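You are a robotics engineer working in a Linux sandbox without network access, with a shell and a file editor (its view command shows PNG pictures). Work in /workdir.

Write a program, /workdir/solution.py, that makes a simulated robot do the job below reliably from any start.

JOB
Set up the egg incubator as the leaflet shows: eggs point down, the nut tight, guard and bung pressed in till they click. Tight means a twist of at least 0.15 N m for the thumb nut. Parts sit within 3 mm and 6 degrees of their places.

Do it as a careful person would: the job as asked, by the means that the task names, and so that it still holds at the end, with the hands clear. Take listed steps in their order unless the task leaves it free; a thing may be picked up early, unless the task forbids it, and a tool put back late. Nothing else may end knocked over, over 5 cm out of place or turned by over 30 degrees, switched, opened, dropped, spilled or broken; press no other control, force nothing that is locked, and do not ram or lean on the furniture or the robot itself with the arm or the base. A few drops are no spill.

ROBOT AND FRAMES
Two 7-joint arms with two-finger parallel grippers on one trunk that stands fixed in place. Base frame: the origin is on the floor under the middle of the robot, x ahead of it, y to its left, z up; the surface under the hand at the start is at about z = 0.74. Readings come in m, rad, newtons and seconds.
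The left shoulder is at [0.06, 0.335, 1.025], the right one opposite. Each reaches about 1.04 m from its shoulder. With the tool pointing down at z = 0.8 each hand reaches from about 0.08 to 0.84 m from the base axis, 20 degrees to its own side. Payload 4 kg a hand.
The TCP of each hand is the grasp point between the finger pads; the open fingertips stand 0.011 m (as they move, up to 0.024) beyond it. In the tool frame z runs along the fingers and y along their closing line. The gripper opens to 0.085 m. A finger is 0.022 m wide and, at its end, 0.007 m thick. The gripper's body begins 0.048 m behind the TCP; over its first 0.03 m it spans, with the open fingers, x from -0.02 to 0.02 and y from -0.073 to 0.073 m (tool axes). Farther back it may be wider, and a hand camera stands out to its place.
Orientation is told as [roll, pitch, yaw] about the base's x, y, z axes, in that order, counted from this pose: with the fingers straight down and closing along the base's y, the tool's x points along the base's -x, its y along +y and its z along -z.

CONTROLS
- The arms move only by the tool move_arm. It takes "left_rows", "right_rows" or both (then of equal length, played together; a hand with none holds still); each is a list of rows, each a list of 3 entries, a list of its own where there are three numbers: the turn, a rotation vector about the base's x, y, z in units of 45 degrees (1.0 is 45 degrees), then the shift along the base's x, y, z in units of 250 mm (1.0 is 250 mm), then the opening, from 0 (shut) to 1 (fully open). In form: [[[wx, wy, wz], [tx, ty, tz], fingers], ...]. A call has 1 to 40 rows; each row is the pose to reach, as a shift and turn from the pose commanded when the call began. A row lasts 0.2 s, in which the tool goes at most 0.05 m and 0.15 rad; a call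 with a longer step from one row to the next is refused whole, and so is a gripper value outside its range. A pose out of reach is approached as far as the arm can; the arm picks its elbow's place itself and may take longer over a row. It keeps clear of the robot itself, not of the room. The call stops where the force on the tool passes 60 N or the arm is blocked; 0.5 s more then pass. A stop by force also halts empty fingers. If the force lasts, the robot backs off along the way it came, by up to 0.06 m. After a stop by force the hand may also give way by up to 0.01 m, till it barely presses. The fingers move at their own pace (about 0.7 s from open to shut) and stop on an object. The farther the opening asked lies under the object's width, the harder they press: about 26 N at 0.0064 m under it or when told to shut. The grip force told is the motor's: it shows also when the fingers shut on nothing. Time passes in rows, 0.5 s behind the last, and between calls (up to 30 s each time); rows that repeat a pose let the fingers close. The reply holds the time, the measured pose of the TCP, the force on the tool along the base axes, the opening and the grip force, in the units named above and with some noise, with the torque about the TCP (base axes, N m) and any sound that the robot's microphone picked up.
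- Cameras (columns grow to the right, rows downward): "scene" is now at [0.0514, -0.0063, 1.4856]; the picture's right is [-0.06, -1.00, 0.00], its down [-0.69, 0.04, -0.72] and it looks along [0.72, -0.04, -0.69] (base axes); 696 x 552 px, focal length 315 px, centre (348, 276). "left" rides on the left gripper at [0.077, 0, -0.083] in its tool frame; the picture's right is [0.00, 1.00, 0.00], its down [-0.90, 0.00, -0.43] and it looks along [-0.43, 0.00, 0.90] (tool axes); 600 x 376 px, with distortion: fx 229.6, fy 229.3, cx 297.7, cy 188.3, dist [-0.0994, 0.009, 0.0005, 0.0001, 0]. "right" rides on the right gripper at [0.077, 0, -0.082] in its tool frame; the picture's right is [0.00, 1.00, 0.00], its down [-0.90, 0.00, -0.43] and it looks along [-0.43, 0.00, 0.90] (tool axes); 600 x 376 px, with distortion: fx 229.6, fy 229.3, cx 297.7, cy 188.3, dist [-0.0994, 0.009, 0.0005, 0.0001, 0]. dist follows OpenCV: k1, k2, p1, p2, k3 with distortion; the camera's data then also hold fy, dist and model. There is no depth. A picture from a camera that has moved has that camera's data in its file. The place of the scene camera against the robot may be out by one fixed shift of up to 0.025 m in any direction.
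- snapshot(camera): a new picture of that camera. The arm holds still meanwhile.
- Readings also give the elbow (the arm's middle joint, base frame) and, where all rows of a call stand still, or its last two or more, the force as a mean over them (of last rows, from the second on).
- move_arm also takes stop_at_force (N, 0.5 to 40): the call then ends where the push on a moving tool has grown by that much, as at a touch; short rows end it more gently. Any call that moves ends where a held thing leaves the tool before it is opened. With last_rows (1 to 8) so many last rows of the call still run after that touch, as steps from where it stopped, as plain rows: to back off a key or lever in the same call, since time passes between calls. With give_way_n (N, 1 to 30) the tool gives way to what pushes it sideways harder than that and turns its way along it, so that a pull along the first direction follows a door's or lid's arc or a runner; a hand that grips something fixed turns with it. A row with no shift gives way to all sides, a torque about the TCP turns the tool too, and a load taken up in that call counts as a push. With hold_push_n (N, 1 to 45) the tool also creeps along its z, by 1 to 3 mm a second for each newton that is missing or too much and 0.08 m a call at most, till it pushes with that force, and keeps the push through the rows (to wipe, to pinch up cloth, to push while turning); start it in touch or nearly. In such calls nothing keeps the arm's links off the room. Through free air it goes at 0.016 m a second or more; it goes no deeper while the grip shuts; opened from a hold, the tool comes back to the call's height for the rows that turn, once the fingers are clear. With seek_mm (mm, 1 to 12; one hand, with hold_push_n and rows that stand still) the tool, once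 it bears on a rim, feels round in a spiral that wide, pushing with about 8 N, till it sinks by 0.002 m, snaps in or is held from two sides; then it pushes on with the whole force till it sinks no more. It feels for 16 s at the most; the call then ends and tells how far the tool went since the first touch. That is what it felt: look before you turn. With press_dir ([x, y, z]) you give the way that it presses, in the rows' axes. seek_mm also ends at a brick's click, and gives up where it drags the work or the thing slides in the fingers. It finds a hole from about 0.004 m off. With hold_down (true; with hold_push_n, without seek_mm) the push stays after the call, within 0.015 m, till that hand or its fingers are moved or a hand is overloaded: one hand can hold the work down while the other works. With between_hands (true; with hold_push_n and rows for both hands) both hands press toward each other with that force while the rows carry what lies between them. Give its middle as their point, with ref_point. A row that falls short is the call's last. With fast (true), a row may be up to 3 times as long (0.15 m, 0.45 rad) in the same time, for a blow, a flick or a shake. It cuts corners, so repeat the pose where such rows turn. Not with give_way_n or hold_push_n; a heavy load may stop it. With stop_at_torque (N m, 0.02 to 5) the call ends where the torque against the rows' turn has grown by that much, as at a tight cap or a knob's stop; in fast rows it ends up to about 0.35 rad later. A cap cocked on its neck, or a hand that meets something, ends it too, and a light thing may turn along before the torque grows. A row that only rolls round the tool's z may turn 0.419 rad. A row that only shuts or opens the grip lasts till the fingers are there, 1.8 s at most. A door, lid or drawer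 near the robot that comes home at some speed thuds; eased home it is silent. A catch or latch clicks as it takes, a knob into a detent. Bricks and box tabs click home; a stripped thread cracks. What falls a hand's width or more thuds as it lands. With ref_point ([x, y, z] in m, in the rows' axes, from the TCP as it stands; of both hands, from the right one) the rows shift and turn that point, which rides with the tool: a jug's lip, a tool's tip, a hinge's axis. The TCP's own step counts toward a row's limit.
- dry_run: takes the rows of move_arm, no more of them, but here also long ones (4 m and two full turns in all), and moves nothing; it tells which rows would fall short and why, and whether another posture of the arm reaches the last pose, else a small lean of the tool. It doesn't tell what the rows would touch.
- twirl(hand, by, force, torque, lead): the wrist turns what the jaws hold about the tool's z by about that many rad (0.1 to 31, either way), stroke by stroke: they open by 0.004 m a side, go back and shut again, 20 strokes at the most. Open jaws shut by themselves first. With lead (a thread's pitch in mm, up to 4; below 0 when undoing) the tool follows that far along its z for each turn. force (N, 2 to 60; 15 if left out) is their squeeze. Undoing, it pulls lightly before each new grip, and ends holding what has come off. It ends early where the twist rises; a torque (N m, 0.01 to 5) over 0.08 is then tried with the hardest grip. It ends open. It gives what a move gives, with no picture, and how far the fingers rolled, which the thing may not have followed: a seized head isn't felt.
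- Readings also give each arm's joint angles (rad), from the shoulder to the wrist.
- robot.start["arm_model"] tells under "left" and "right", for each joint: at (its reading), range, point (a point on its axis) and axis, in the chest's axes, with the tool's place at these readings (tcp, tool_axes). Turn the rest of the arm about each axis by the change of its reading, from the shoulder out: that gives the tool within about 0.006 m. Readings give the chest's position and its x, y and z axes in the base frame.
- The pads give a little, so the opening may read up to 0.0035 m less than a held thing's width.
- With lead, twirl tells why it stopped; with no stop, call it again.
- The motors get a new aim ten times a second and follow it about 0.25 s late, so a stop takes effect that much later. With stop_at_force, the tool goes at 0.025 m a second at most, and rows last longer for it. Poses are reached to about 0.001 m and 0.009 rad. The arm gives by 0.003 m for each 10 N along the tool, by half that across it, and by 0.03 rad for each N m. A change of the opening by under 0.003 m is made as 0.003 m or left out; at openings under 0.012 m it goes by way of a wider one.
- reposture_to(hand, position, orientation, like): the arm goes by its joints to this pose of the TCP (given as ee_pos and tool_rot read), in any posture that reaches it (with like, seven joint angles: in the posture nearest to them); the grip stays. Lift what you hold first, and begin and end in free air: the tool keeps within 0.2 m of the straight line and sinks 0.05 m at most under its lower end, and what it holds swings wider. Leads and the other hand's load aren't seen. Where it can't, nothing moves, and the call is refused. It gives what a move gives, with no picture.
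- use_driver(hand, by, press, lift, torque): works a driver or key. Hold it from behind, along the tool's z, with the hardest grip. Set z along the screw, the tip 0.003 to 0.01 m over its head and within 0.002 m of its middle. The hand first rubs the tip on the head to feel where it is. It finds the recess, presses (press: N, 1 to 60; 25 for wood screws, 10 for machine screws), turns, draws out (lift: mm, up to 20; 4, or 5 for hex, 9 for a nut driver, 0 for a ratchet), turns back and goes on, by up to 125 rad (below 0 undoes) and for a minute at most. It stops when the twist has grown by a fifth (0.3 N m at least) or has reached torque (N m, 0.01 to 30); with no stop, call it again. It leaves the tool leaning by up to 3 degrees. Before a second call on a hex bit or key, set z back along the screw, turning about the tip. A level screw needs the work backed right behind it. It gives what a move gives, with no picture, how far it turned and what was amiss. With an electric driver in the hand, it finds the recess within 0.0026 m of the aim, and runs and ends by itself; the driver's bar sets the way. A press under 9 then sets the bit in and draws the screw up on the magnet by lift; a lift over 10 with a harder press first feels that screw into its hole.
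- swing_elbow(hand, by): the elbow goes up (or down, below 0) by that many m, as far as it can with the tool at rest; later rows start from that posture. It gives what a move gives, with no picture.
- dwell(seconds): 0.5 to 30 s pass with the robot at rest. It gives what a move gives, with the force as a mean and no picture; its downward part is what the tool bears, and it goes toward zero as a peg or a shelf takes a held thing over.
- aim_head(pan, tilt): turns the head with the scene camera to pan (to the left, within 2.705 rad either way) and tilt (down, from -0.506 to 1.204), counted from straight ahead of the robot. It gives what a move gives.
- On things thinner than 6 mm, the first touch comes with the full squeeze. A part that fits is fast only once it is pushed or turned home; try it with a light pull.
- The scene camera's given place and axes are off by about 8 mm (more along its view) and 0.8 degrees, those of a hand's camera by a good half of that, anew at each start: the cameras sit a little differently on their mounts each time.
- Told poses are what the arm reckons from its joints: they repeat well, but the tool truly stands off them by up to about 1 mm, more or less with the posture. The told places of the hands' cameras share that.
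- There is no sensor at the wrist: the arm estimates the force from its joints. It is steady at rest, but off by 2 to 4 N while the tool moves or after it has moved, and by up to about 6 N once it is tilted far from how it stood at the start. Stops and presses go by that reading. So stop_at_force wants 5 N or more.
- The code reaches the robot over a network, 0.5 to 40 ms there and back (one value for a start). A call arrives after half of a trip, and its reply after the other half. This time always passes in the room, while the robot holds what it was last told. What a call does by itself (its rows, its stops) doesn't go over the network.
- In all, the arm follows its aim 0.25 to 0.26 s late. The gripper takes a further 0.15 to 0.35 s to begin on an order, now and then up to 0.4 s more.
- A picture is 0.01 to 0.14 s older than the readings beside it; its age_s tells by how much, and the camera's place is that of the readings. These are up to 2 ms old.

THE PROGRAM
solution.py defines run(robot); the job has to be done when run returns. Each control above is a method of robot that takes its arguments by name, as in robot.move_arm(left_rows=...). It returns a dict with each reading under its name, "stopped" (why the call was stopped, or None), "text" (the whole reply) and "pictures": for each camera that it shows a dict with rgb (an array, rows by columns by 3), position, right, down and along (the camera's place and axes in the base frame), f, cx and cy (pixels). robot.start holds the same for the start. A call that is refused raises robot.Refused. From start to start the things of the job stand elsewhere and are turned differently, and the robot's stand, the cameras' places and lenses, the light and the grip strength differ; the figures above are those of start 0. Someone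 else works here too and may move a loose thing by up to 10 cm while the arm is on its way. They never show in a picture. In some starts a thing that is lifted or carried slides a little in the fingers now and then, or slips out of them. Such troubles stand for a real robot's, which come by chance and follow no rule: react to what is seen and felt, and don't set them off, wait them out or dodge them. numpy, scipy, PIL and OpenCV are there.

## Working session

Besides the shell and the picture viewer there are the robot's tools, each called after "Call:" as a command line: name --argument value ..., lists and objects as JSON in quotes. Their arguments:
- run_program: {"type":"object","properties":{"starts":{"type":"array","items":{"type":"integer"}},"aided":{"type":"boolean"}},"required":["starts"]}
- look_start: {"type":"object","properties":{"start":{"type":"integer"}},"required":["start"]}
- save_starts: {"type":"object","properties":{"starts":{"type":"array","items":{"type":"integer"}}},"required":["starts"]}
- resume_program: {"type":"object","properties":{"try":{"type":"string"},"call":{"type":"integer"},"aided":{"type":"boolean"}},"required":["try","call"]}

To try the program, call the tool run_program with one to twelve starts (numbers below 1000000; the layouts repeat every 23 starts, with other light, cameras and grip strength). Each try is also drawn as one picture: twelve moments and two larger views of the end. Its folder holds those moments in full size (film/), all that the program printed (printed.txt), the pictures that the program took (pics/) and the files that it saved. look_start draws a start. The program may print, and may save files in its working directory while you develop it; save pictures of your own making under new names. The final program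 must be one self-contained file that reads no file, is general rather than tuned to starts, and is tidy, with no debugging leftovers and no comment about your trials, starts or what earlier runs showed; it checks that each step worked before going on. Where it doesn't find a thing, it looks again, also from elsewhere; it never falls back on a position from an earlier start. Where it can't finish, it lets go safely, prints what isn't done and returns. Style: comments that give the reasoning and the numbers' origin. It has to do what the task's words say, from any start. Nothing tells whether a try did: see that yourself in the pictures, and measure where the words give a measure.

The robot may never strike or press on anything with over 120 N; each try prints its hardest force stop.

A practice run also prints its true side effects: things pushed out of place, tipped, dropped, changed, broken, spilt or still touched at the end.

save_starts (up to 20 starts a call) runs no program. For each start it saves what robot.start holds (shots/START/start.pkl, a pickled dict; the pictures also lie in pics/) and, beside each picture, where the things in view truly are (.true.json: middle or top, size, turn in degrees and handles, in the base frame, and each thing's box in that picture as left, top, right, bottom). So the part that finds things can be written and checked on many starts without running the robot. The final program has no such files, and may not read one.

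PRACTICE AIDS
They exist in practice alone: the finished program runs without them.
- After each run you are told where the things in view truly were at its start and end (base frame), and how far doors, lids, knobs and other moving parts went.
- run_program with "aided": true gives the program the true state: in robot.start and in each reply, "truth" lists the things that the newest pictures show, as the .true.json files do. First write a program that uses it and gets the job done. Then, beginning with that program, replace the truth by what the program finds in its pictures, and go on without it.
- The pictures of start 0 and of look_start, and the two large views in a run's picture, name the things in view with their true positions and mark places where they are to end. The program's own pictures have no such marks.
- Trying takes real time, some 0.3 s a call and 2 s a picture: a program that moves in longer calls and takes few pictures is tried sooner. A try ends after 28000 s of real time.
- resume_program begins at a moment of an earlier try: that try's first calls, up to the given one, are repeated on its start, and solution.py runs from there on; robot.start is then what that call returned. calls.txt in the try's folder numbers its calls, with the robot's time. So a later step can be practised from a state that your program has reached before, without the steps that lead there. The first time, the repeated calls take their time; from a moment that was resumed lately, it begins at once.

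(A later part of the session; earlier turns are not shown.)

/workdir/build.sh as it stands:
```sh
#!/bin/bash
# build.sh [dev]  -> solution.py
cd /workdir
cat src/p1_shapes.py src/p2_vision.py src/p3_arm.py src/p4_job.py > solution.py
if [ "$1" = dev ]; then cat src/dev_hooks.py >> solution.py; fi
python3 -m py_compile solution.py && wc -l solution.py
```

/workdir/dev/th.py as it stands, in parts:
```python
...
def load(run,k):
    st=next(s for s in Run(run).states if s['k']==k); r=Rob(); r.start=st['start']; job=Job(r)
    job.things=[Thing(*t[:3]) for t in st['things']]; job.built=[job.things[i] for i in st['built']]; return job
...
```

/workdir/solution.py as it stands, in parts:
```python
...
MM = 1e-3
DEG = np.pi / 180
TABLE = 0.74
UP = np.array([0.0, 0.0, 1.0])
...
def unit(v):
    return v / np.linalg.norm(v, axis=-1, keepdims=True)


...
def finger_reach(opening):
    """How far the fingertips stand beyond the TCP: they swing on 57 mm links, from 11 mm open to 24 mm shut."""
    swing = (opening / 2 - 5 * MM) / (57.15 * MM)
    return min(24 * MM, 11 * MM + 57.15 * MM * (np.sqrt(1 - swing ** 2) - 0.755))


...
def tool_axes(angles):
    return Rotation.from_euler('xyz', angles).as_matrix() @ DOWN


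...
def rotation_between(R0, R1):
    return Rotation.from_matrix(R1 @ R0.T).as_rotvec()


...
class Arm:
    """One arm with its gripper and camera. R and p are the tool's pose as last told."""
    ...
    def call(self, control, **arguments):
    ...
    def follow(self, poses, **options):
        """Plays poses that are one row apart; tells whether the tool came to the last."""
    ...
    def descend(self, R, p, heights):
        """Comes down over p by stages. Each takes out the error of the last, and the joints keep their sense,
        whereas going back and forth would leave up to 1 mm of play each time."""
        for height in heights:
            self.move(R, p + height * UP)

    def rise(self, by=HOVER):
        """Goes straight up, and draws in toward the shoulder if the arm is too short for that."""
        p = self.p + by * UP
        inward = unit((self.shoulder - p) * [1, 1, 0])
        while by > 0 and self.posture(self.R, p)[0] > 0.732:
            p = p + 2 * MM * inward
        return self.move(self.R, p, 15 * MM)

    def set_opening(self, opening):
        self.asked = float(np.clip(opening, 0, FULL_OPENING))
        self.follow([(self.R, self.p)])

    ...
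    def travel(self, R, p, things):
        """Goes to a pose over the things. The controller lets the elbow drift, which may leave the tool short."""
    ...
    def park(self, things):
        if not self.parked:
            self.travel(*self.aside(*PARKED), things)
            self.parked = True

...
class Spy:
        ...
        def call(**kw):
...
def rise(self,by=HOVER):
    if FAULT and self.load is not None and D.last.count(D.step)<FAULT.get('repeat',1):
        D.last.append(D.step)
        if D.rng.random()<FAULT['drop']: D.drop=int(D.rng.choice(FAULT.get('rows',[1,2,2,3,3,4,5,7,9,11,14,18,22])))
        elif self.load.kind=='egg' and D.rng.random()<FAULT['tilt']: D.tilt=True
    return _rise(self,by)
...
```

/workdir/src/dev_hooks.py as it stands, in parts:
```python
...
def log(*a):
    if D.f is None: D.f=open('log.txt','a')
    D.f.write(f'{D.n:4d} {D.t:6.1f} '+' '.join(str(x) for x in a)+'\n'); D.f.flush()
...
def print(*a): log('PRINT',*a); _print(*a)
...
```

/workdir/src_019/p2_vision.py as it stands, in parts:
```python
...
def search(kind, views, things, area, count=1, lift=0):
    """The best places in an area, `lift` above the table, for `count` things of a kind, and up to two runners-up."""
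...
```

```bash
cd /workdir && grep -H -E "stop_at_force': (28|40)" runs/0{13,14,16,17,18,19,20,24}_*/log.txt | sed -E 's/runs\/([0-9]+_start[0-9]+)\/log.txt:/\1/; s/stopped in row ([0-9]+).*now li/ROW \1/' | awk '{print}' | cut -c1-190 | grep -v "snap"; echo; grep -h -E "stop_at_force': (28|40)" runs/0{13,14,16,17,18,19,20,24}_*/log.txt | grep -c snap; cat dev/zoom.py
```

```text
013_start1  78  120.1    . move_ l 23 {'stop_at_force': 28} (413.6,102.2,840.7) (0.3,-0.2,-150.2) F (0.7,-0.1,4.2) op 0.0 27.1 q   stopped in row 17 (left hand): the force on the tool change
013_start1 376  774.0    . move_ l 28 {'stop_at_force': 28} (412.7,102.4,887.5) (-0.1,0.0,-150.1) F (-0.1,0.6,4.7) op 0.0 24.0 q   stopped in row 22 (left hand): the force on the tool change
013_start15  80  124.5    . move_ r 24 {'stop_at_force': 28} (691.0,-158.8,841.3) (0.2,0.1,-150.0) F (-3.3,-1.1,3.7) op 0.0 31.6 q   stopped in row 24 (right hand): the force on the tool cha
013_start15 347  691.2    . move_ r 28 {'stop_at_force': 28} (695.6,-162.7,888.9) (-0.8,8.3,150.3) F (-3.2,-0.5,4.1) op 0.0 31.3 q   stopped in row 28 (right hand): the force on the tool cha
013_start18 109  165.1    . move_ r 24 {'stop_at_force': 28} (436.2,-169.4,840.9) (0.4,0.1,-149.5) F (-1.3,0.7,1.3) op 0.0 33.4 q   stopped in row 18 (right hand): the force on the tool chan
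013_start18 339  667.7    . move_ r 28 {'stop_at_force': 28} (435.2,-169.9,887.6) (0.2,0.1,-149.9) F (-1.4,0.9,2.7) op 0.0 31.1 q   stopped in row 22 (right hand): the force on the tool chan
013_start2  80  125.8    . move_ r 24 {'stop_at_force': 28} (599.4,-142.5,840.7) (0.1,0.0,-150.4) F (-1.0,0.4,4.1) op 0.0 18.8 q   stopped in row 23 (right hand): the force on the tool chang
013_start2 302  627.6    . move_ r 28 {'stop_at_force': 28} (595.3,-142.3,887.5) (-0.2,-0.1,-150.0) F (-0.9,-0.2,2.6) op 0.0 19.1 q   stopped in row 24 (right hand): the force on the tool ch
013_start8 334  697.3    . move_ r 28 {'stop_at_force': 28} (576.6,-114.1,887.5) (0.0,0.0,-150.0) F (0.0,-1.4,1.4) op 0.0 33.6 q   stopped in row 25 (right hand): the force on the tool chang
014_start1  78  125.5    . move_ l 24 {'stop_at_force': 28} (413.9,103.3,840.8) (-0.1,-0.2,-149.9) F (0.8,-0.1,4.2) op 0.0 24.3 q   stopped in row 19 (left hand): the force on the tool chang
014_start1 315  714.5    . move_ l 28 {'stop_at_force': 28} (413.2,102.3,887.7) (0.2,0.0,-149.8) F (0.0,1.8,2.0) op 0.0 24.0 q   stopped in row 22 (left hand): the force on the tool changed 
014_start10  95  153.7    . move_ r 24 {'stop_at_force': 28} (608.1,-121.2,841.0) (0.2,-0.1,-149.9) F (-0.7,0.4,3.8) op 0.0 31.1 q   stopped in row 22 (right hand): the force on the tool cha
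014_start10 407  909.8    . move_ r 29 {'stop_at_force': 28} (607.0,-122.5,887.8) (-0.1,0.4,-150.0) F (-2.1,0.4,2.8) op 0.0 31.1 q   stopped in row 28 (right hand): the force on the tool cha
014_start11  79  124.1    . move_ r 24 {'stop_at_force': 28} (410.5,-45.6,840.0) (0.3,0.2,-149.6) F (-1.0,-0.7,3.7) op 0.0 34.2 q   stopped in row 19 (right hand): the force on the tool chan
014_start11 301  686.6    . move_ r 27 {'stop_at_force': 28} (411.0,-44.7,888.0) (-0.3,0.0,-150.0) F (-1.7,-0.4,3.0) op 0.0 33.3 q   stopped in row 22 (right hand): the force on the tool cha
014_start13  79  130.0    . move_ r 25 {'stop_at_force': 28} (522.7,-260.0,840.9) (0.1,0.1,-149.9) F (-2.1,0.1,1.4) op 0.0 27.7 q   stopped in row 20 (right hand): the force on the tool chan
014_start13 304  707.9    . move_ r 28 {'stop_at_force': 28} (520.7,-259.4,887.5) (-0.3,0.0,-149.8) F (-1.4,-1.9,2.5) op 0.0 24.4 q   stopped in row 25 (right hand): the force on the tool ch
014_start4 303  724.3    . move_ l 28 {'stop_at_force': 28} (585.7,45.6,887.7) (0.1,0.3,-150.0) F (-0.4,1.3,2.0) op 0.0 17.5 q   stopped in row 26 (left hand): the force on the tool changed 
014_start5 116  210.1    . move_ l 24 {'stop_at_force': 28} (585.2,148.3,840.5) (0.3,0.3,-150.1) F (0.3,0.5,2.8) op 0.0 24.5 q   stopped in row 22 (left hand): the force on the tool changed 
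014_start5 425  970.4    . move_ l 29 {'stop_at_force': 28} (585.5,147.9,887.3) (0.1,0.0,-150.2) F (-0.3,-0.8,3.5) op 0.0 20.2 q   stopped in row 25 (left hand): the force on the tool change
014_start6  79  131.4    . move_ l 24 {'stop_at_force': 28} (538.6,108.3,840.5) (0.2,0.1,-150.3) F (-3.0,3.0,3.2) op 0.0 32.5 q   stopped in row 23 (left hand): the force on the tool changed
014_start6 343  781.0    . move_ l 28 {'stop_at_force': 28} (537.9,107.1,887.4) (0.3,0.1,-150.0) F (-3.0,0.6,3.1) op 0.0 30.7 q   stopped in row 24 (left hand): the force on the tool changed
014_start7  79  138.9    . move_ l 24 {'stop_at_force': 28} (588.6,-0.2,840.6) (0.4,0.0,-149.9) F (-0.1,-0.3,3.0) op 0.0 27.4 q   stopped in row 24 (left hand): the force on the tool changed
014_start7 322  738.0    . move_ r 28 {'stop_at_force': 28} (584.6,-0.7,887.7) (0.0,0.0,-150.4) F (-0.1,0.0,4.8) op 0.0 23.4 q   stopped in row 27 (right hand): the force on the tool changed
016_start12  80  130.4    . move_ r 24 {'stop_at_force': 28} (585.6,-42.6,840.3) (0.1,0.2,-150.0) F (1.8,0.6,1.6) op 0.0 22.8 q   stopped in row 24 (right hand): the force on the tool change
016_start12 302  647.4    . move_ l 28 {'stop_at_force': 28} (585.4,-45.0,887.8) (0.5,0.3,-150.0) F (-0.7,0.9,0.9) op 0.0 25.9 q   stopped in row 28 (left hand): the force on the tool change
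016_start14  80  128.4    . move_ l 24 {'stop_at_force': 28} (590.3,91.5,840.6) (0.7,-0.2,-150.4) F (-2.0,-1.2,2.1) op 0.0 24.2 q   stopped in row 24 (left hand): the force on the tool chang
016_start14 338  714.6    . move_ l 27 {'stop_at_force': 28} (587.3,91.8,887.5) (0.3,0.1,-149.9) F (0.3,-1.0,1.2) op 0.0 20.2 q   stopped in row 26 (left hand): the force on the tool changed
016_start16  95  146.6    . move_ r 24 {'stop_at_force': 28} (406.9,-91.1,840.6) (0.4,0.0,-150.2) F (0.8,0.4,2.9) op 0.0 27.4 q   stopped in row 19 (right hand): the force on the tool change
016_start16 320  677.2    . move_ r 28 {'stop_at_force': 28} (404.7,-91.4,887.6) (0.0,-0.2,-149.9) F (0.2,-1.6,1.4) op 0.0 24.0 q   stopped in row 23 (right hand): the force on the tool chan
016_start19  90  158.9    . move_ l 24 {'stop_at_force': 28} (338.7,-26.5,842.2) (-0.6,7.6,45.1) F (0.0,0.0,5.4) op 0.0 19.9 q   stopped in row 20 (left hand): the force on the tool changed 
016_start19 317  700.5    . move_ l 28 {'stop_at_force': 28} (337.3,-26.6,888.8) (0.3,8.1,45.2) F (-0.1,0.0,4.9) op 0.0 14.9 q   stopped in row 23 (left hand): the force on the tool changed 
016_start20  79  127.2    . move_ r 24 {'stop_at_force': 28} (587.7,-0.3,841.1) (-0.1,0.3,-149.9) F (0.1,-2.1,3.2) op 0.0 19.0 q   stopped in row 24 (right hand): the force on the tool chang
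016_start20 311  663.8    . move_ l 28 {'stop_at_force': 28} (583.8,-1.1,888.8) (0.0,-0.1,-150.2) F (0.7,1.4,2.1) op 0.0 18.8 q   stopped in row 26 (left hand): the force on the tool changed
016_start21  78  118.2    . move_ l 24 {'stop_at_force': 28} (587.1,50.0,840.8) (0.5,0.0,-150.4) F (0.2,0.3,4.9) op 0.0 30.7 q   stopped in row 21 (left hand): the force on the tool changed 
016_start21 312  654.1    . move_ l 29 {'stop_at_force': 28} (587.4,49.8,887.5) (0.6,0.1,-150.3) F (0.8,1.6,3.1) op 0.0 30.7 q   stopped in row 29 (left hand): the force on the tool changed 
016_start22  78  119.8    . move_ l 24 {'stop_at_force': 28} (582.4,-29.0,840.9) (0.4,0.0,-149.9) F (-1.0,0.9,2.2) op 0.0 30.1 q   stopped in row 24 (left hand): the force on the tool change
016_start3 109  169.5    . move_ l 24 {'stop_at_force': 28} (510.4,-106.9,841.0) (0.3,0.4,-149.9) F (-0.5,1.9,2.0) op 0.0 25.5 q   stopped in row 23 (left hand): the force on the tool change
016_start3 332  681.6    . move_ l 28 {'stop_at_force': 28} (509.4,-106.2,887.5) (0.1,0.0,-150.0) F (-0.7,2.3,3.0) op 0.0 25.3 q   stopped in row 27 (left hand): the force on the tool change
017_start12  94  156.6    . move_ r 24 {'stop_at_force': 28} (586.1,-43.7,840.2) (0.1,0.1,-150.1) F (3.6,1.7,0.6) op 0.0 26.4 q   stopped in row 23 (right hand): the force on the tool change
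017_start12 478  966.9    . move_ l 28 {'stop_at_force': 28} (584.6,-44.3,888.0) (0.6,0.4,-150.1) F (-0.3,-0.4,2.8) op 0.0 25.1 q   stopped in row 28 (left hand): the force on the tool chang
017_start22 109  164.2    . move_ l 24 {'stop_at_force': 28} (581.2,-29.1,840.9) (0.0,0.2,-150.3) F (-0.5,0.1,2.3) op 0.0 30.4 q   stopped in row 23 (left hand): the force on the tool change
017_start22 539 1093.8    . move_ r 28 {'stop_at_force': 28} (581.4,-29.3,887.5) (-0.2,0.3,-149.9) F (-1.3,-1.7,0.3) op 0.0 30.2 q   stopped in row 28 (right hand): the force on the tool cha
017_start24  94  153.7    . move_ l 24 {'stop_at_force': 28} (412.2,101.9,840.8) (0.5,-0.1,-150.2) F (0.0,0.9,4.5) op 0.0 35.5 q   stopped in row 18 (left hand): the force on the tool change
017_start27  80  134.1    . move_ r 24 {'stop_at_force': 28} (588.8,47.5,841.2) (-0.2,0.3,-149.9) F (0.3,-0.9,2.0) op 0.0 24.0 q   stopped in row 24 (right hand): the force on the tool chang
017_start27 525 1016.6    . move_ l 28 {'stop_at_force': 28} (585.5,46.2,886.9) (-0.4,-0.1,-150.0) F (-1.1,0.4,4.9) op 0.0 20.3 q   stopped in row 27 (left hand): the force on the tool chang
017_start30  94  156.1    . move_ l 24 {'stop_at_force': 28} (585.8,-1.1,841.4) (0.3,0.1,-150.1) F (0.5,-0.7,3.2) op 0.0 27.1 q   stopped in row 22 (left hand): the force on the tool changed
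017_start30 484  991.7    . move_ r 28 {'stop_at_force': 28} (586.6,-0.0,887.6) (0.0,-0.1,-149.8) F (-0.3,-3.7,1.3) op 0.0 24.0 q   stopped in row 28 (right hand): the force on the tool chan
019_start12 193  332.3    . move_ l 29 {'stop_at_force': 28} (586.3,-44.9,887.7) (0.1,0.1,-149.9) F (-0.1,-0.7,2.2) op 0.0 26.3 q   stopped in row 29 (left hand): the force on the tool chang
019_start8 178  322.4    . move_ r 28 {'stop_at_force': 28} (577.1,-114.7,887.4) (0.2,0.1,-150.0) F (0.2,-0.5,5.9) op 0.0 33.1 q   stopped in row 25 (right hand): the force on the tool chang
020_start100 123  227.2    . move_ l 24 {'stop_at_force': 28} (523.5,-102.5,840.9) (0.5,0.1,-149.8) F (-2.8,-0.4,3.5) op 0.0 27.3 q   stopped in row 24 (left hand): the force on the tool cha
020_start100 400  881.8    . move_ r 29 {'stop_at_force': 28} (521.5,-101.5,888.0) (0.1,0.0,-150.1) F (-2.6,0.1,1.7) op 0.0 23.7 q   stopped in row 26 (right hand): the force on the tool cha
020_start101 379  799.2    . move_ r 29 {'stop_at_force': 28} (776.7,-89.3,892.6) (0.4,25.6,-149.7) F (-4.5,-1.4,23.5) op 0.0 25.5 q    
020_start101 386  814.1    . move_ r 34 {'stop_at_force': 40} (777.3,-89.5,892.9) (0.4,25.4,-149.7) F (-8.9,-2.0,31.5) op 0.0 24.7 q    
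020_start102  84  149.3    . move_ r 24 {'stop_at_force': 28} (608.7,-123.1,840.3) (0.4,0.1,-150.0) F (-2.6,0.9,3.1) op 0.0 18.8 q   stopped in row 23 (right hand): the force on the tool cha
020_start102 312  687.7    . move_ r 29 {'stop_at_force': 28} (608.4,-122.0,887.6) (0.1,0.3,-150.0) F (-2.0,-1.0,2.5) op 0.0 18.6 q   stopped in row 29 (right hand): the force on the tool ch
020_start103  83  143.6    . move_ r 24 {'stop_at_force': 28} (411.8,-45.0,840.6) (-0.2,0.3,-150.3) F (0.3,0.1,2.8) op 0.0 18.3 q   stopped in row 20 (right hand): the force on the tool chan
020_start103 335  690.2    . move_ r 28 {'stop_at_force': 28} (410.8,-45.3,887.8) (0.2,0.2,-150.0) F (-1.6,-0.6,1.7) op 0.0 22.4 q   stopped in row 23 (right hand): the force on the tool cha
020_start104  84  144.0    . move_ r 24 {'stop_at_force': 28} (586.7,-42.4,840.8) (0.1,0.1,-150.1) F (0.0,-0.9,3.2) op 0.0 15.6 q   stopped in row 23 (right hand): the force on the tool chan
020_start104 334  690.1    . move_ l 28 {'stop_at_force': 28} (585.0,-43.5,887.9) (0.0,0.0,-150.2) F (-3.3,0.4,2.5) op 0.0 16.6 q   stopped in row 26 (left hand): the force on the tool chang
020_start105  86  159.5    . move_ r 24 {'stop_at_force': 28} (522.7,-258.7,840.4) (0.0,0.0,-149.7) F (-0.7,0.5,4.5) op 0.0 21.6 q   stopped in row 20 (right hand): the force on the tool cha
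024_start106  90  171.2    . move_ l 24 {'stop_at_force': 28} (587.5,91.5,840.6) (0.4,0.0,-150.0) F (-1.3,-0.5,3.6) op 0.0 21.2 q   stopped in row 23 (left hand): the force on the tool chang
024_start106 334  731.1    . move_ l 28 {'stop_at_force': 28} (585.2,91.2,887.4) (0.1,0.1,-150.3) F (-0.3,-0.5,4.7) op 0.0 16.3 q   stopped in row 27 (left hand): the force on the tool chang
024_start107 325  690.9    . move_ r 28 {'stop_at_force': 28} (695.4,-164.4,889.0) (-0.2,8.4,149.9) F (-1.4,0.9,4.0) op 0.0 18.0 q   stopped in row 28 (right hand): the force on the tool cha
024_start108  89  154.9    . move_ r 24 {'stop_at_force': 28} (407.1,-90.0,841.2) (0.1,0.1,-149.9) F (-0.2,-0.5,2.8) op 0.0 15.8 q   stopped in row 19 (right hand): the force on the tool cha
024_start108 330  699.8    . move_ r 28 {'stop_at_force': 28} (405.6,-90.8,888.1) (0.1,0.1,-150.0) F (-0.4,-2.1,3.1) op 0.0 16.1 q   stopped in row 21 (right hand): the force on the tool cha
024_start109 314  703.1    . move_ r 29 {'stop_at_force': 28} (690.6,-80.0,893.4) (0.0,9.0,-165.0) F (1.9,0.1,3.9) op 0.0 27.4 q   stopped in row 29 (right hand): the force on the tool chang
024_start109 321  717.0    . move_ r 34 {'stop_at_force': 40} (692.7,-77.7,892.8) (-0.2,9.0,-165.2) F (-2.8,-4.0,38.3) op 0.0 24.7 q    
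024_start109 349  753.5    . move_ r 30 {'stop_at_force': 28} (692.8,-74.7,883.1) (0.1,10.2,-150.2) F (9.0,5.6,25.1) op 0.0 25.5 q    
024_start110  86  148.2    . move_ r 24 {'stop_at_force': 28} (437.6,-167.4,841.1) (-0.1,0.3,-150.1) F (-1.5,0.9,3.2) op 0.0 21.1 q   stopped in row 18 (right hand): the force on the tool ch
024_start110 310  675.7    . move_ r 28 {'stop_at_force': 28} (434.9,-167.9,887.8) (-0.3,0.2,-149.9) F (-1.7,0.5,1.5) op 0.0 21.3 q   stopped in row 23 (right hand): the force on the tool ch
024_start111  89  160.2    . move_ l 24 {'stop_at_force': 28} (338.0,-27.7,842.2) (-0.1,7.8,45.2) F (-1.6,1.3,1.9) op 0.0 23.9 q   stopped in row 19 (left hand): the force on the tool change
024_start111 329  712.4    . move_ l 28 {'stop_at_force': 28} (338.2,-26.3,889.0) (-0.4,7.6,44.9) F (0.0,-0.4,1.0) op 0.0 23.5 q   stopped in row 23 (left hand): the force on the tool change

83
exec(open('dev/dv.py').read().split("if __name__")[0])
# zoom.py run kind half scale cols n...   (crop round the true place of the kind; raw and overlay of the nearest known thing)
r=Run(sys.argv[1]); kind=sys.argv[2]; h=int(sys.argv[3]); sc=float(sys.argv[4]); ims=[]
for n in sys.argv[6:]:
    v=r(int(n.rstrip('r'))); ts=[t for t in v.things+([v.held] if v.held else []) if t.kind==kind]
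    T=[x for x in v.truth if _NAME.get(x['name'])==kind]
    c=np.array(T[0]['centre']) if len(T)==1 else ts[-1].middle
    u,w=v.project(c).astype(int); u=np.clip(u,h,600-h); w=np.clip(w,h,376-h)
    ims.append(overlay(v,[] if n.endswith('r') else ts,sc,(u-h,w-h,u+h,w+h)))
mont(ims,int(sys.argv[5]))
```

```bash
cd /workdir && cat > dev/press.py <<'EOF'
import re,glob,sys,numpy as np
rows=[]
for f in sorted(sum([glob.glob(f'/workdir/runs/{g}/log.txt') for g in sys.argv[1:]],[])):
    prev=None
    for l in open(f):
        m=re.search(r'\. move_ ([lr]) (\d+) (\{.*?\})? ?\(([^)]*)\) \(([^)]*)\) F \(([^)]*)\)',l)
        if not m: continue
        p,r,F=[np.array([float(x) for x in m[i].split(',')]) for i in(4,5,6)]
        if m[3] and re.search(r"force': (28|40)",m[3]):
            sh=np.array([60,335*(1 if m[1]=='l' else -1)]); u=p[:2]-sh; d=np.linalg.norm(u); u/=d; t=np.array([-u[1],u[0]])
            dp=p-prev[0]; dF=F-prev[2]
            rows.append((d,f.split('/')[3],m[1],'bung' if p[2]>870 else 'guard',prev[1][1],r[1]-prev[1][1],dp[:2]@u,dp[:2]@t,dp[2],dF[:2]@u,dF[:2]@t,dF[2],int(m[2]),'stop' if 'stopped' in l else '','snap' if 'snap' in l else 'NONE'))
        prev=p,r,F
for r in sorted(rows):
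    if not r[13] or r[14]=='NONE' or r[0]>640: print('%4.0f %-13s %s %-5s pitch %5.1f %+.1f slide rad %5.1f tan %5.1f dz %5.1f F rad %5.1f tan %5.1f z %5.1f rows %d %s %s'%r)
print(len(rows),sum(r[14]=='NONE' for r in rows))
EOF
python3 dev/press.py '01[34679]_*' '02[0134]_*'
```

```text
 647 020_start104  l bung  pitch   0.0 +0.0 slide rad   1.2 tan   0.1 dz -10.1 F rad  -1.9 tan  -0.0 z  -0.2 rows 28 stop snap
 647 017_start12   l bung  pitch  -0.1 +0.5 slide rad   0.3 tan  -0.5 dz -10.9 F rad  -1.4 tan  -0.5 z   2.2 rows 28 stop snap
 648 016_start12   l bung  pitch  -0.2 +0.5 slide rad   1.2 tan  -0.6 dz -11.0 F rad  -0.9 tan  -0.3 z  -1.1 rows 28 stop snap
 649 019_start12   l bung  pitch   0.1 +0.0 slide rad   1.6 tan   0.5 dz -12.7 F rad  -0.1 tan  -0.6 z   1.4 rows 29 stop snap
 651 014_start4    r guard pitch   0.1 +0.3 slide rad   0.9 tan  -0.9 dz  -7.0 F rad  -9.2 tan   0.8 z  25.9 rows 24  snap
 653 017_start27   r guard pitch   0.0 +0.3 slide rad   2.9 tan   0.5 dz  -6.5 F rad  -0.3 tan  -0.0 z   0.9 rows 24 stop snap
 654 017_start38   r guard pitch   0.2 +0.1 slide rad   1.9 tan   0.8 dz  -6.9 F rad  -6.3 tan   0.7 z  24.7 rows 24  snap
 655 024_start107  r guard pitch   0.0 +0.1 slide rad   1.3 tan  -0.4 dz  -7.0 F rad  -7.8 tan  -3.0 z  25.6 rows 24  snap
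 655 013_start15   r guard pitch  -0.1 +0.2 slide rad   1.5 tan   0.4 dz  -6.5 F rad  -1.7 tan   0.8 z   3.1 rows 24 stop snap
 658 019_start38   r bung  pitch   8.0 +0.1 slide rad   1.2 tan  -0.4 dz -12.7 F rad  -7.4 tan   1.6 z  26.2 rows 28  snap
 658 024_start107  r bung  pitch   7.6 +0.8 slide rad   1.5 tan  -1.4 dz -11.8 F rad   1.4 tan  -0.1 z   4.9 rows 28 stop snap
 658 017_start38   r bung  pitch   8.5 -0.3 slide rad   0.6 tan  -1.3 dz -13.2 F rad  -6.5 tan  -0.6 z  25.0 rows 28  snap
 659 013_start15   r bung  pitch   8.3 +0.0 slide rad   1.9 tan  -0.5 dz -10.9 F rad  -2.3 tan  -1.2 z   1.7 rows 28 stop snap
 674 013_start17   r guard pitch   8.2 -0.1 slide rad   0.4 tan  -0.5 dz  -7.8 F rad  -6.1 tan  -0.6 z  26.2 rows 24  snap
 675 014_start17   r guard pitch   8.0 +0.0 slide rad  -0.4 tan   0.4 dz  -6.7 F rad  -5.9 tan   0.8 z  25.9 rows 24  snap
 675 024_start109  r guard pitch   7.9 +0.3 slide rad   1.7 tan  -0.4 dz  -7.3 F rad  -7.5 tan  -0.7 z  23.0 rows 24  snap
 676 014_start17   r bung  pitch   7.8 +0.7 slide rad   1.2 tan   0.5 dz -11.2 F rad  -6.0 tan  -0.4 z  24.9 rows 27  snap
 676 024_start109  r bung  pitch   8.1 +0.2 slide rad   1.2 tan  -0.2 dz -12.1 F rad  -5.8 tan  -1.4 z  24.3 rows 28  snap
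 680 024_start109  r bung  pitch   8.0 +1.0 slide rad   4.9 tan  -1.0 dz  -8.6 F rad   0.4 tan  -0.1 z   3.8 rows 29 stop NONE
 683 024_start109  r bung  pitch   7.9 +1.1 slide rad   3.5 tan   0.2 dz  -8.3 F rad  -4.9 tan  -4.0 z  37.7 rows 34  NONE
 684 024_start109  r bung  pitch   8.2 +2.0 slide rad  10.0 tan   1.9 dz -12.0 F rad  10.0 tan   3.2 z  21.3 rows 30  NONE
 695 013_start8    l guard pitch   8.0 +0.3 slide rad   1.9 tan   0.4 dz  -6.1 F rad  -6.5 tan   0.3 z  23.2 rows 24  snap
 755 020_start101  r bung  pitch  24.2 +0.8 slide rad   1.4 tan   2.2 dz -13.5 F rad  -5.4 tan   1.2 z  19.5 rows 28  snap
 755 019_start9    r bung  pitch  24.2 +0.8 slide rad   1.9 tan  -0.1 dz -12.5 F rad  -6.7 tan  -1.6 z  22.0 rows 28  snap
 758 020_start101  r bung  pitch  24.2 +1.4 slide rad   3.9 tan   1.0 dz  -9.8 F rad  -4.0 tan   1.0 z  22.3 rows 29  NONE
 758 020_start101  r bung  pitch  24.4 +1.0 slide rad   4.9 tan   0.1 dz  -8.9 F rad  -8.9 tan   0.7 z  31.7 rows 34  NONE
 761 013_start9    r guard pitch  15.9 +0.9 slide rad   1.6 tan  -0.5 dz  -6.6 F rad  -5.0 tan   0.4 z  21.4 rows 24  snap
 761 020_start101  r guard pitch  16.0 +0.5 slide rad   2.2 tan   0.6 dz  -6.1 F rad  -5.2 tan  -0.4 z  21.3 rows 23  snap
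89 5
```

```bash
cd /workdir && python3 dev/zoom.py 024_start109 bung 45 4 4 307 310 317 324 341 341r 343 343r 345 345r 378 380 2>&1 | tail -3; ./build.sh >/dev/null; cat >> solution.py <<'EOF'

def run(robot):
    right,left=Arm(robot,'right'),Arm(robot,'left')
    left.park([])
    arm=right; arm.set_opening(0)
    for xy,pitch in (((0.36,-0.56),0),((0.38,0.04),0),((0.45,0.17),0),((0.47,0.25),16)):
        away=np.array(xy)-arm.shoulder[:2]; u=np.r_[unit(away),0]
        R=tool_axes([0,pitch*DEG,np.arctan2(away[1],away[0])+np.pi])
        tip=np.r_[xy,TABLE]
        p=tip-R[:,2]*finger_reach(0)+R[:,0]*11*MM*np.sign(R[2,0].round(2))
        arm.travel(R,p+0.15*UP,[])
        for slant in (0,0.2,0.4):
            arm.descend(R,p,[20*MM,10*MM,4*MM])
            arm.call('dwell',seconds=0.6); p0,F0,R0=arm.p,np.array(arm.reply['right_force']),arm.R
            d=np.linalg.norm(away); depth=22*(0.2+1.33*d*d)*MM
            poses=[(R,p+UP*z*MM) for z in (3,2,1,0)]+[(R,p-s*depth*(UP+slant*u)) for s in np.r_[np.linspace(0,1,14)[1:],1,1]]
            arm.follow(poses,stop_at_force=40)
            arm.call('dwell',seconds=0.6); F=np.array(arm.reply['right_force'])-F0
            print(f'd {d:.3f} slant {slant} depth {depth*1e3:.1f} slide {(arm.p-p0)@u*1e3:.1f} dz {(arm.p-p)[2]*1e3:.1f} Frad {F@u:.1f} Fz {F[2]:.1f} elbow {(np.array(arm.reply["right_elbow"])-arm.shoulder)@u:.3f} {arm.reply["right_elbow"][2]:.3f} rot {np.linalg.norm(rotation_between(R0,arm.R))/DEG:.1f}')
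            back=[(R,s*depth*(UP+slant*u)) for s in np.linspace(0,1,6)[1:]]
            robot_rows=[[[0,0,0],(v/0.25).tolist(),0] for _,v in back]+[[[0,0,0],((back[-1][1]+20*MM*UP)/0.25).tolist(),0]]
            arm.call('move_arm',right_rows=robot_rows)
        arm.rise(0.13)
EOF
python3 - <<'EOF'
import json,glob
for s in (2,5,6,7,16):
    f=sorted(glob.glob(f'/workdir/shots/{s}/pics/*scene.true.json'))[0]; T=json.load(open(f))
    T=T if isinstance(T,list) else T.get('things',T)
    print(s,[(t['name'][-6:],round(t['centre'][0],2),round(t['centre'][1],2)) for t in T if t['centre'][0]<0.62])
EOF
```

```text
2 [('r base', 0.5, -0.16), ('er pot', 0.51, 0.07), (' plate', 0.52, -0.35), ('ng egg', 0.56, -0.54), ('mb nut', 0.55, 0.14)]
5 [('r base', 0.58, 0.05), ('er pot', 0.4, 0.23), (' plate', 0.42, -0.3), ('ng egg', 0.44, -0.11), (' cover', 0.56, 0.45), (' guard', 0.61, 0.26), ('mb nut', 0.46, 0.13)]
6 [('r base', 0.54, 0.01), ('er pot', 0.35, 0.12), (' plate', 0.39, -0.28), ('ng egg', 0.55, -0.44), (' cover', 0.53, 0.4), ('ometer', 0.6, -0.29)]
7 [('r base', 0.58, -0.1), ('er pot', 0.42, 0.15), (' plate', 0.4, -0.12), ('ng egg', 0.55, -0.42), ('ng egg', 0.56, -0.29), ('ometer', 0.51, -0.53), ('mb nut', 0.58, 0.08)]
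16 [('r base', 0.51, -0.09), ('er pot', 0.38, 0.05), (' plate', 0.48, -0.29), ('ng egg', 0.54, -0.45), (' cover', 0.55, 0.36), ('ometer', 0.55, -0.57), ('mb nut', 0.51, 0.12)]
```

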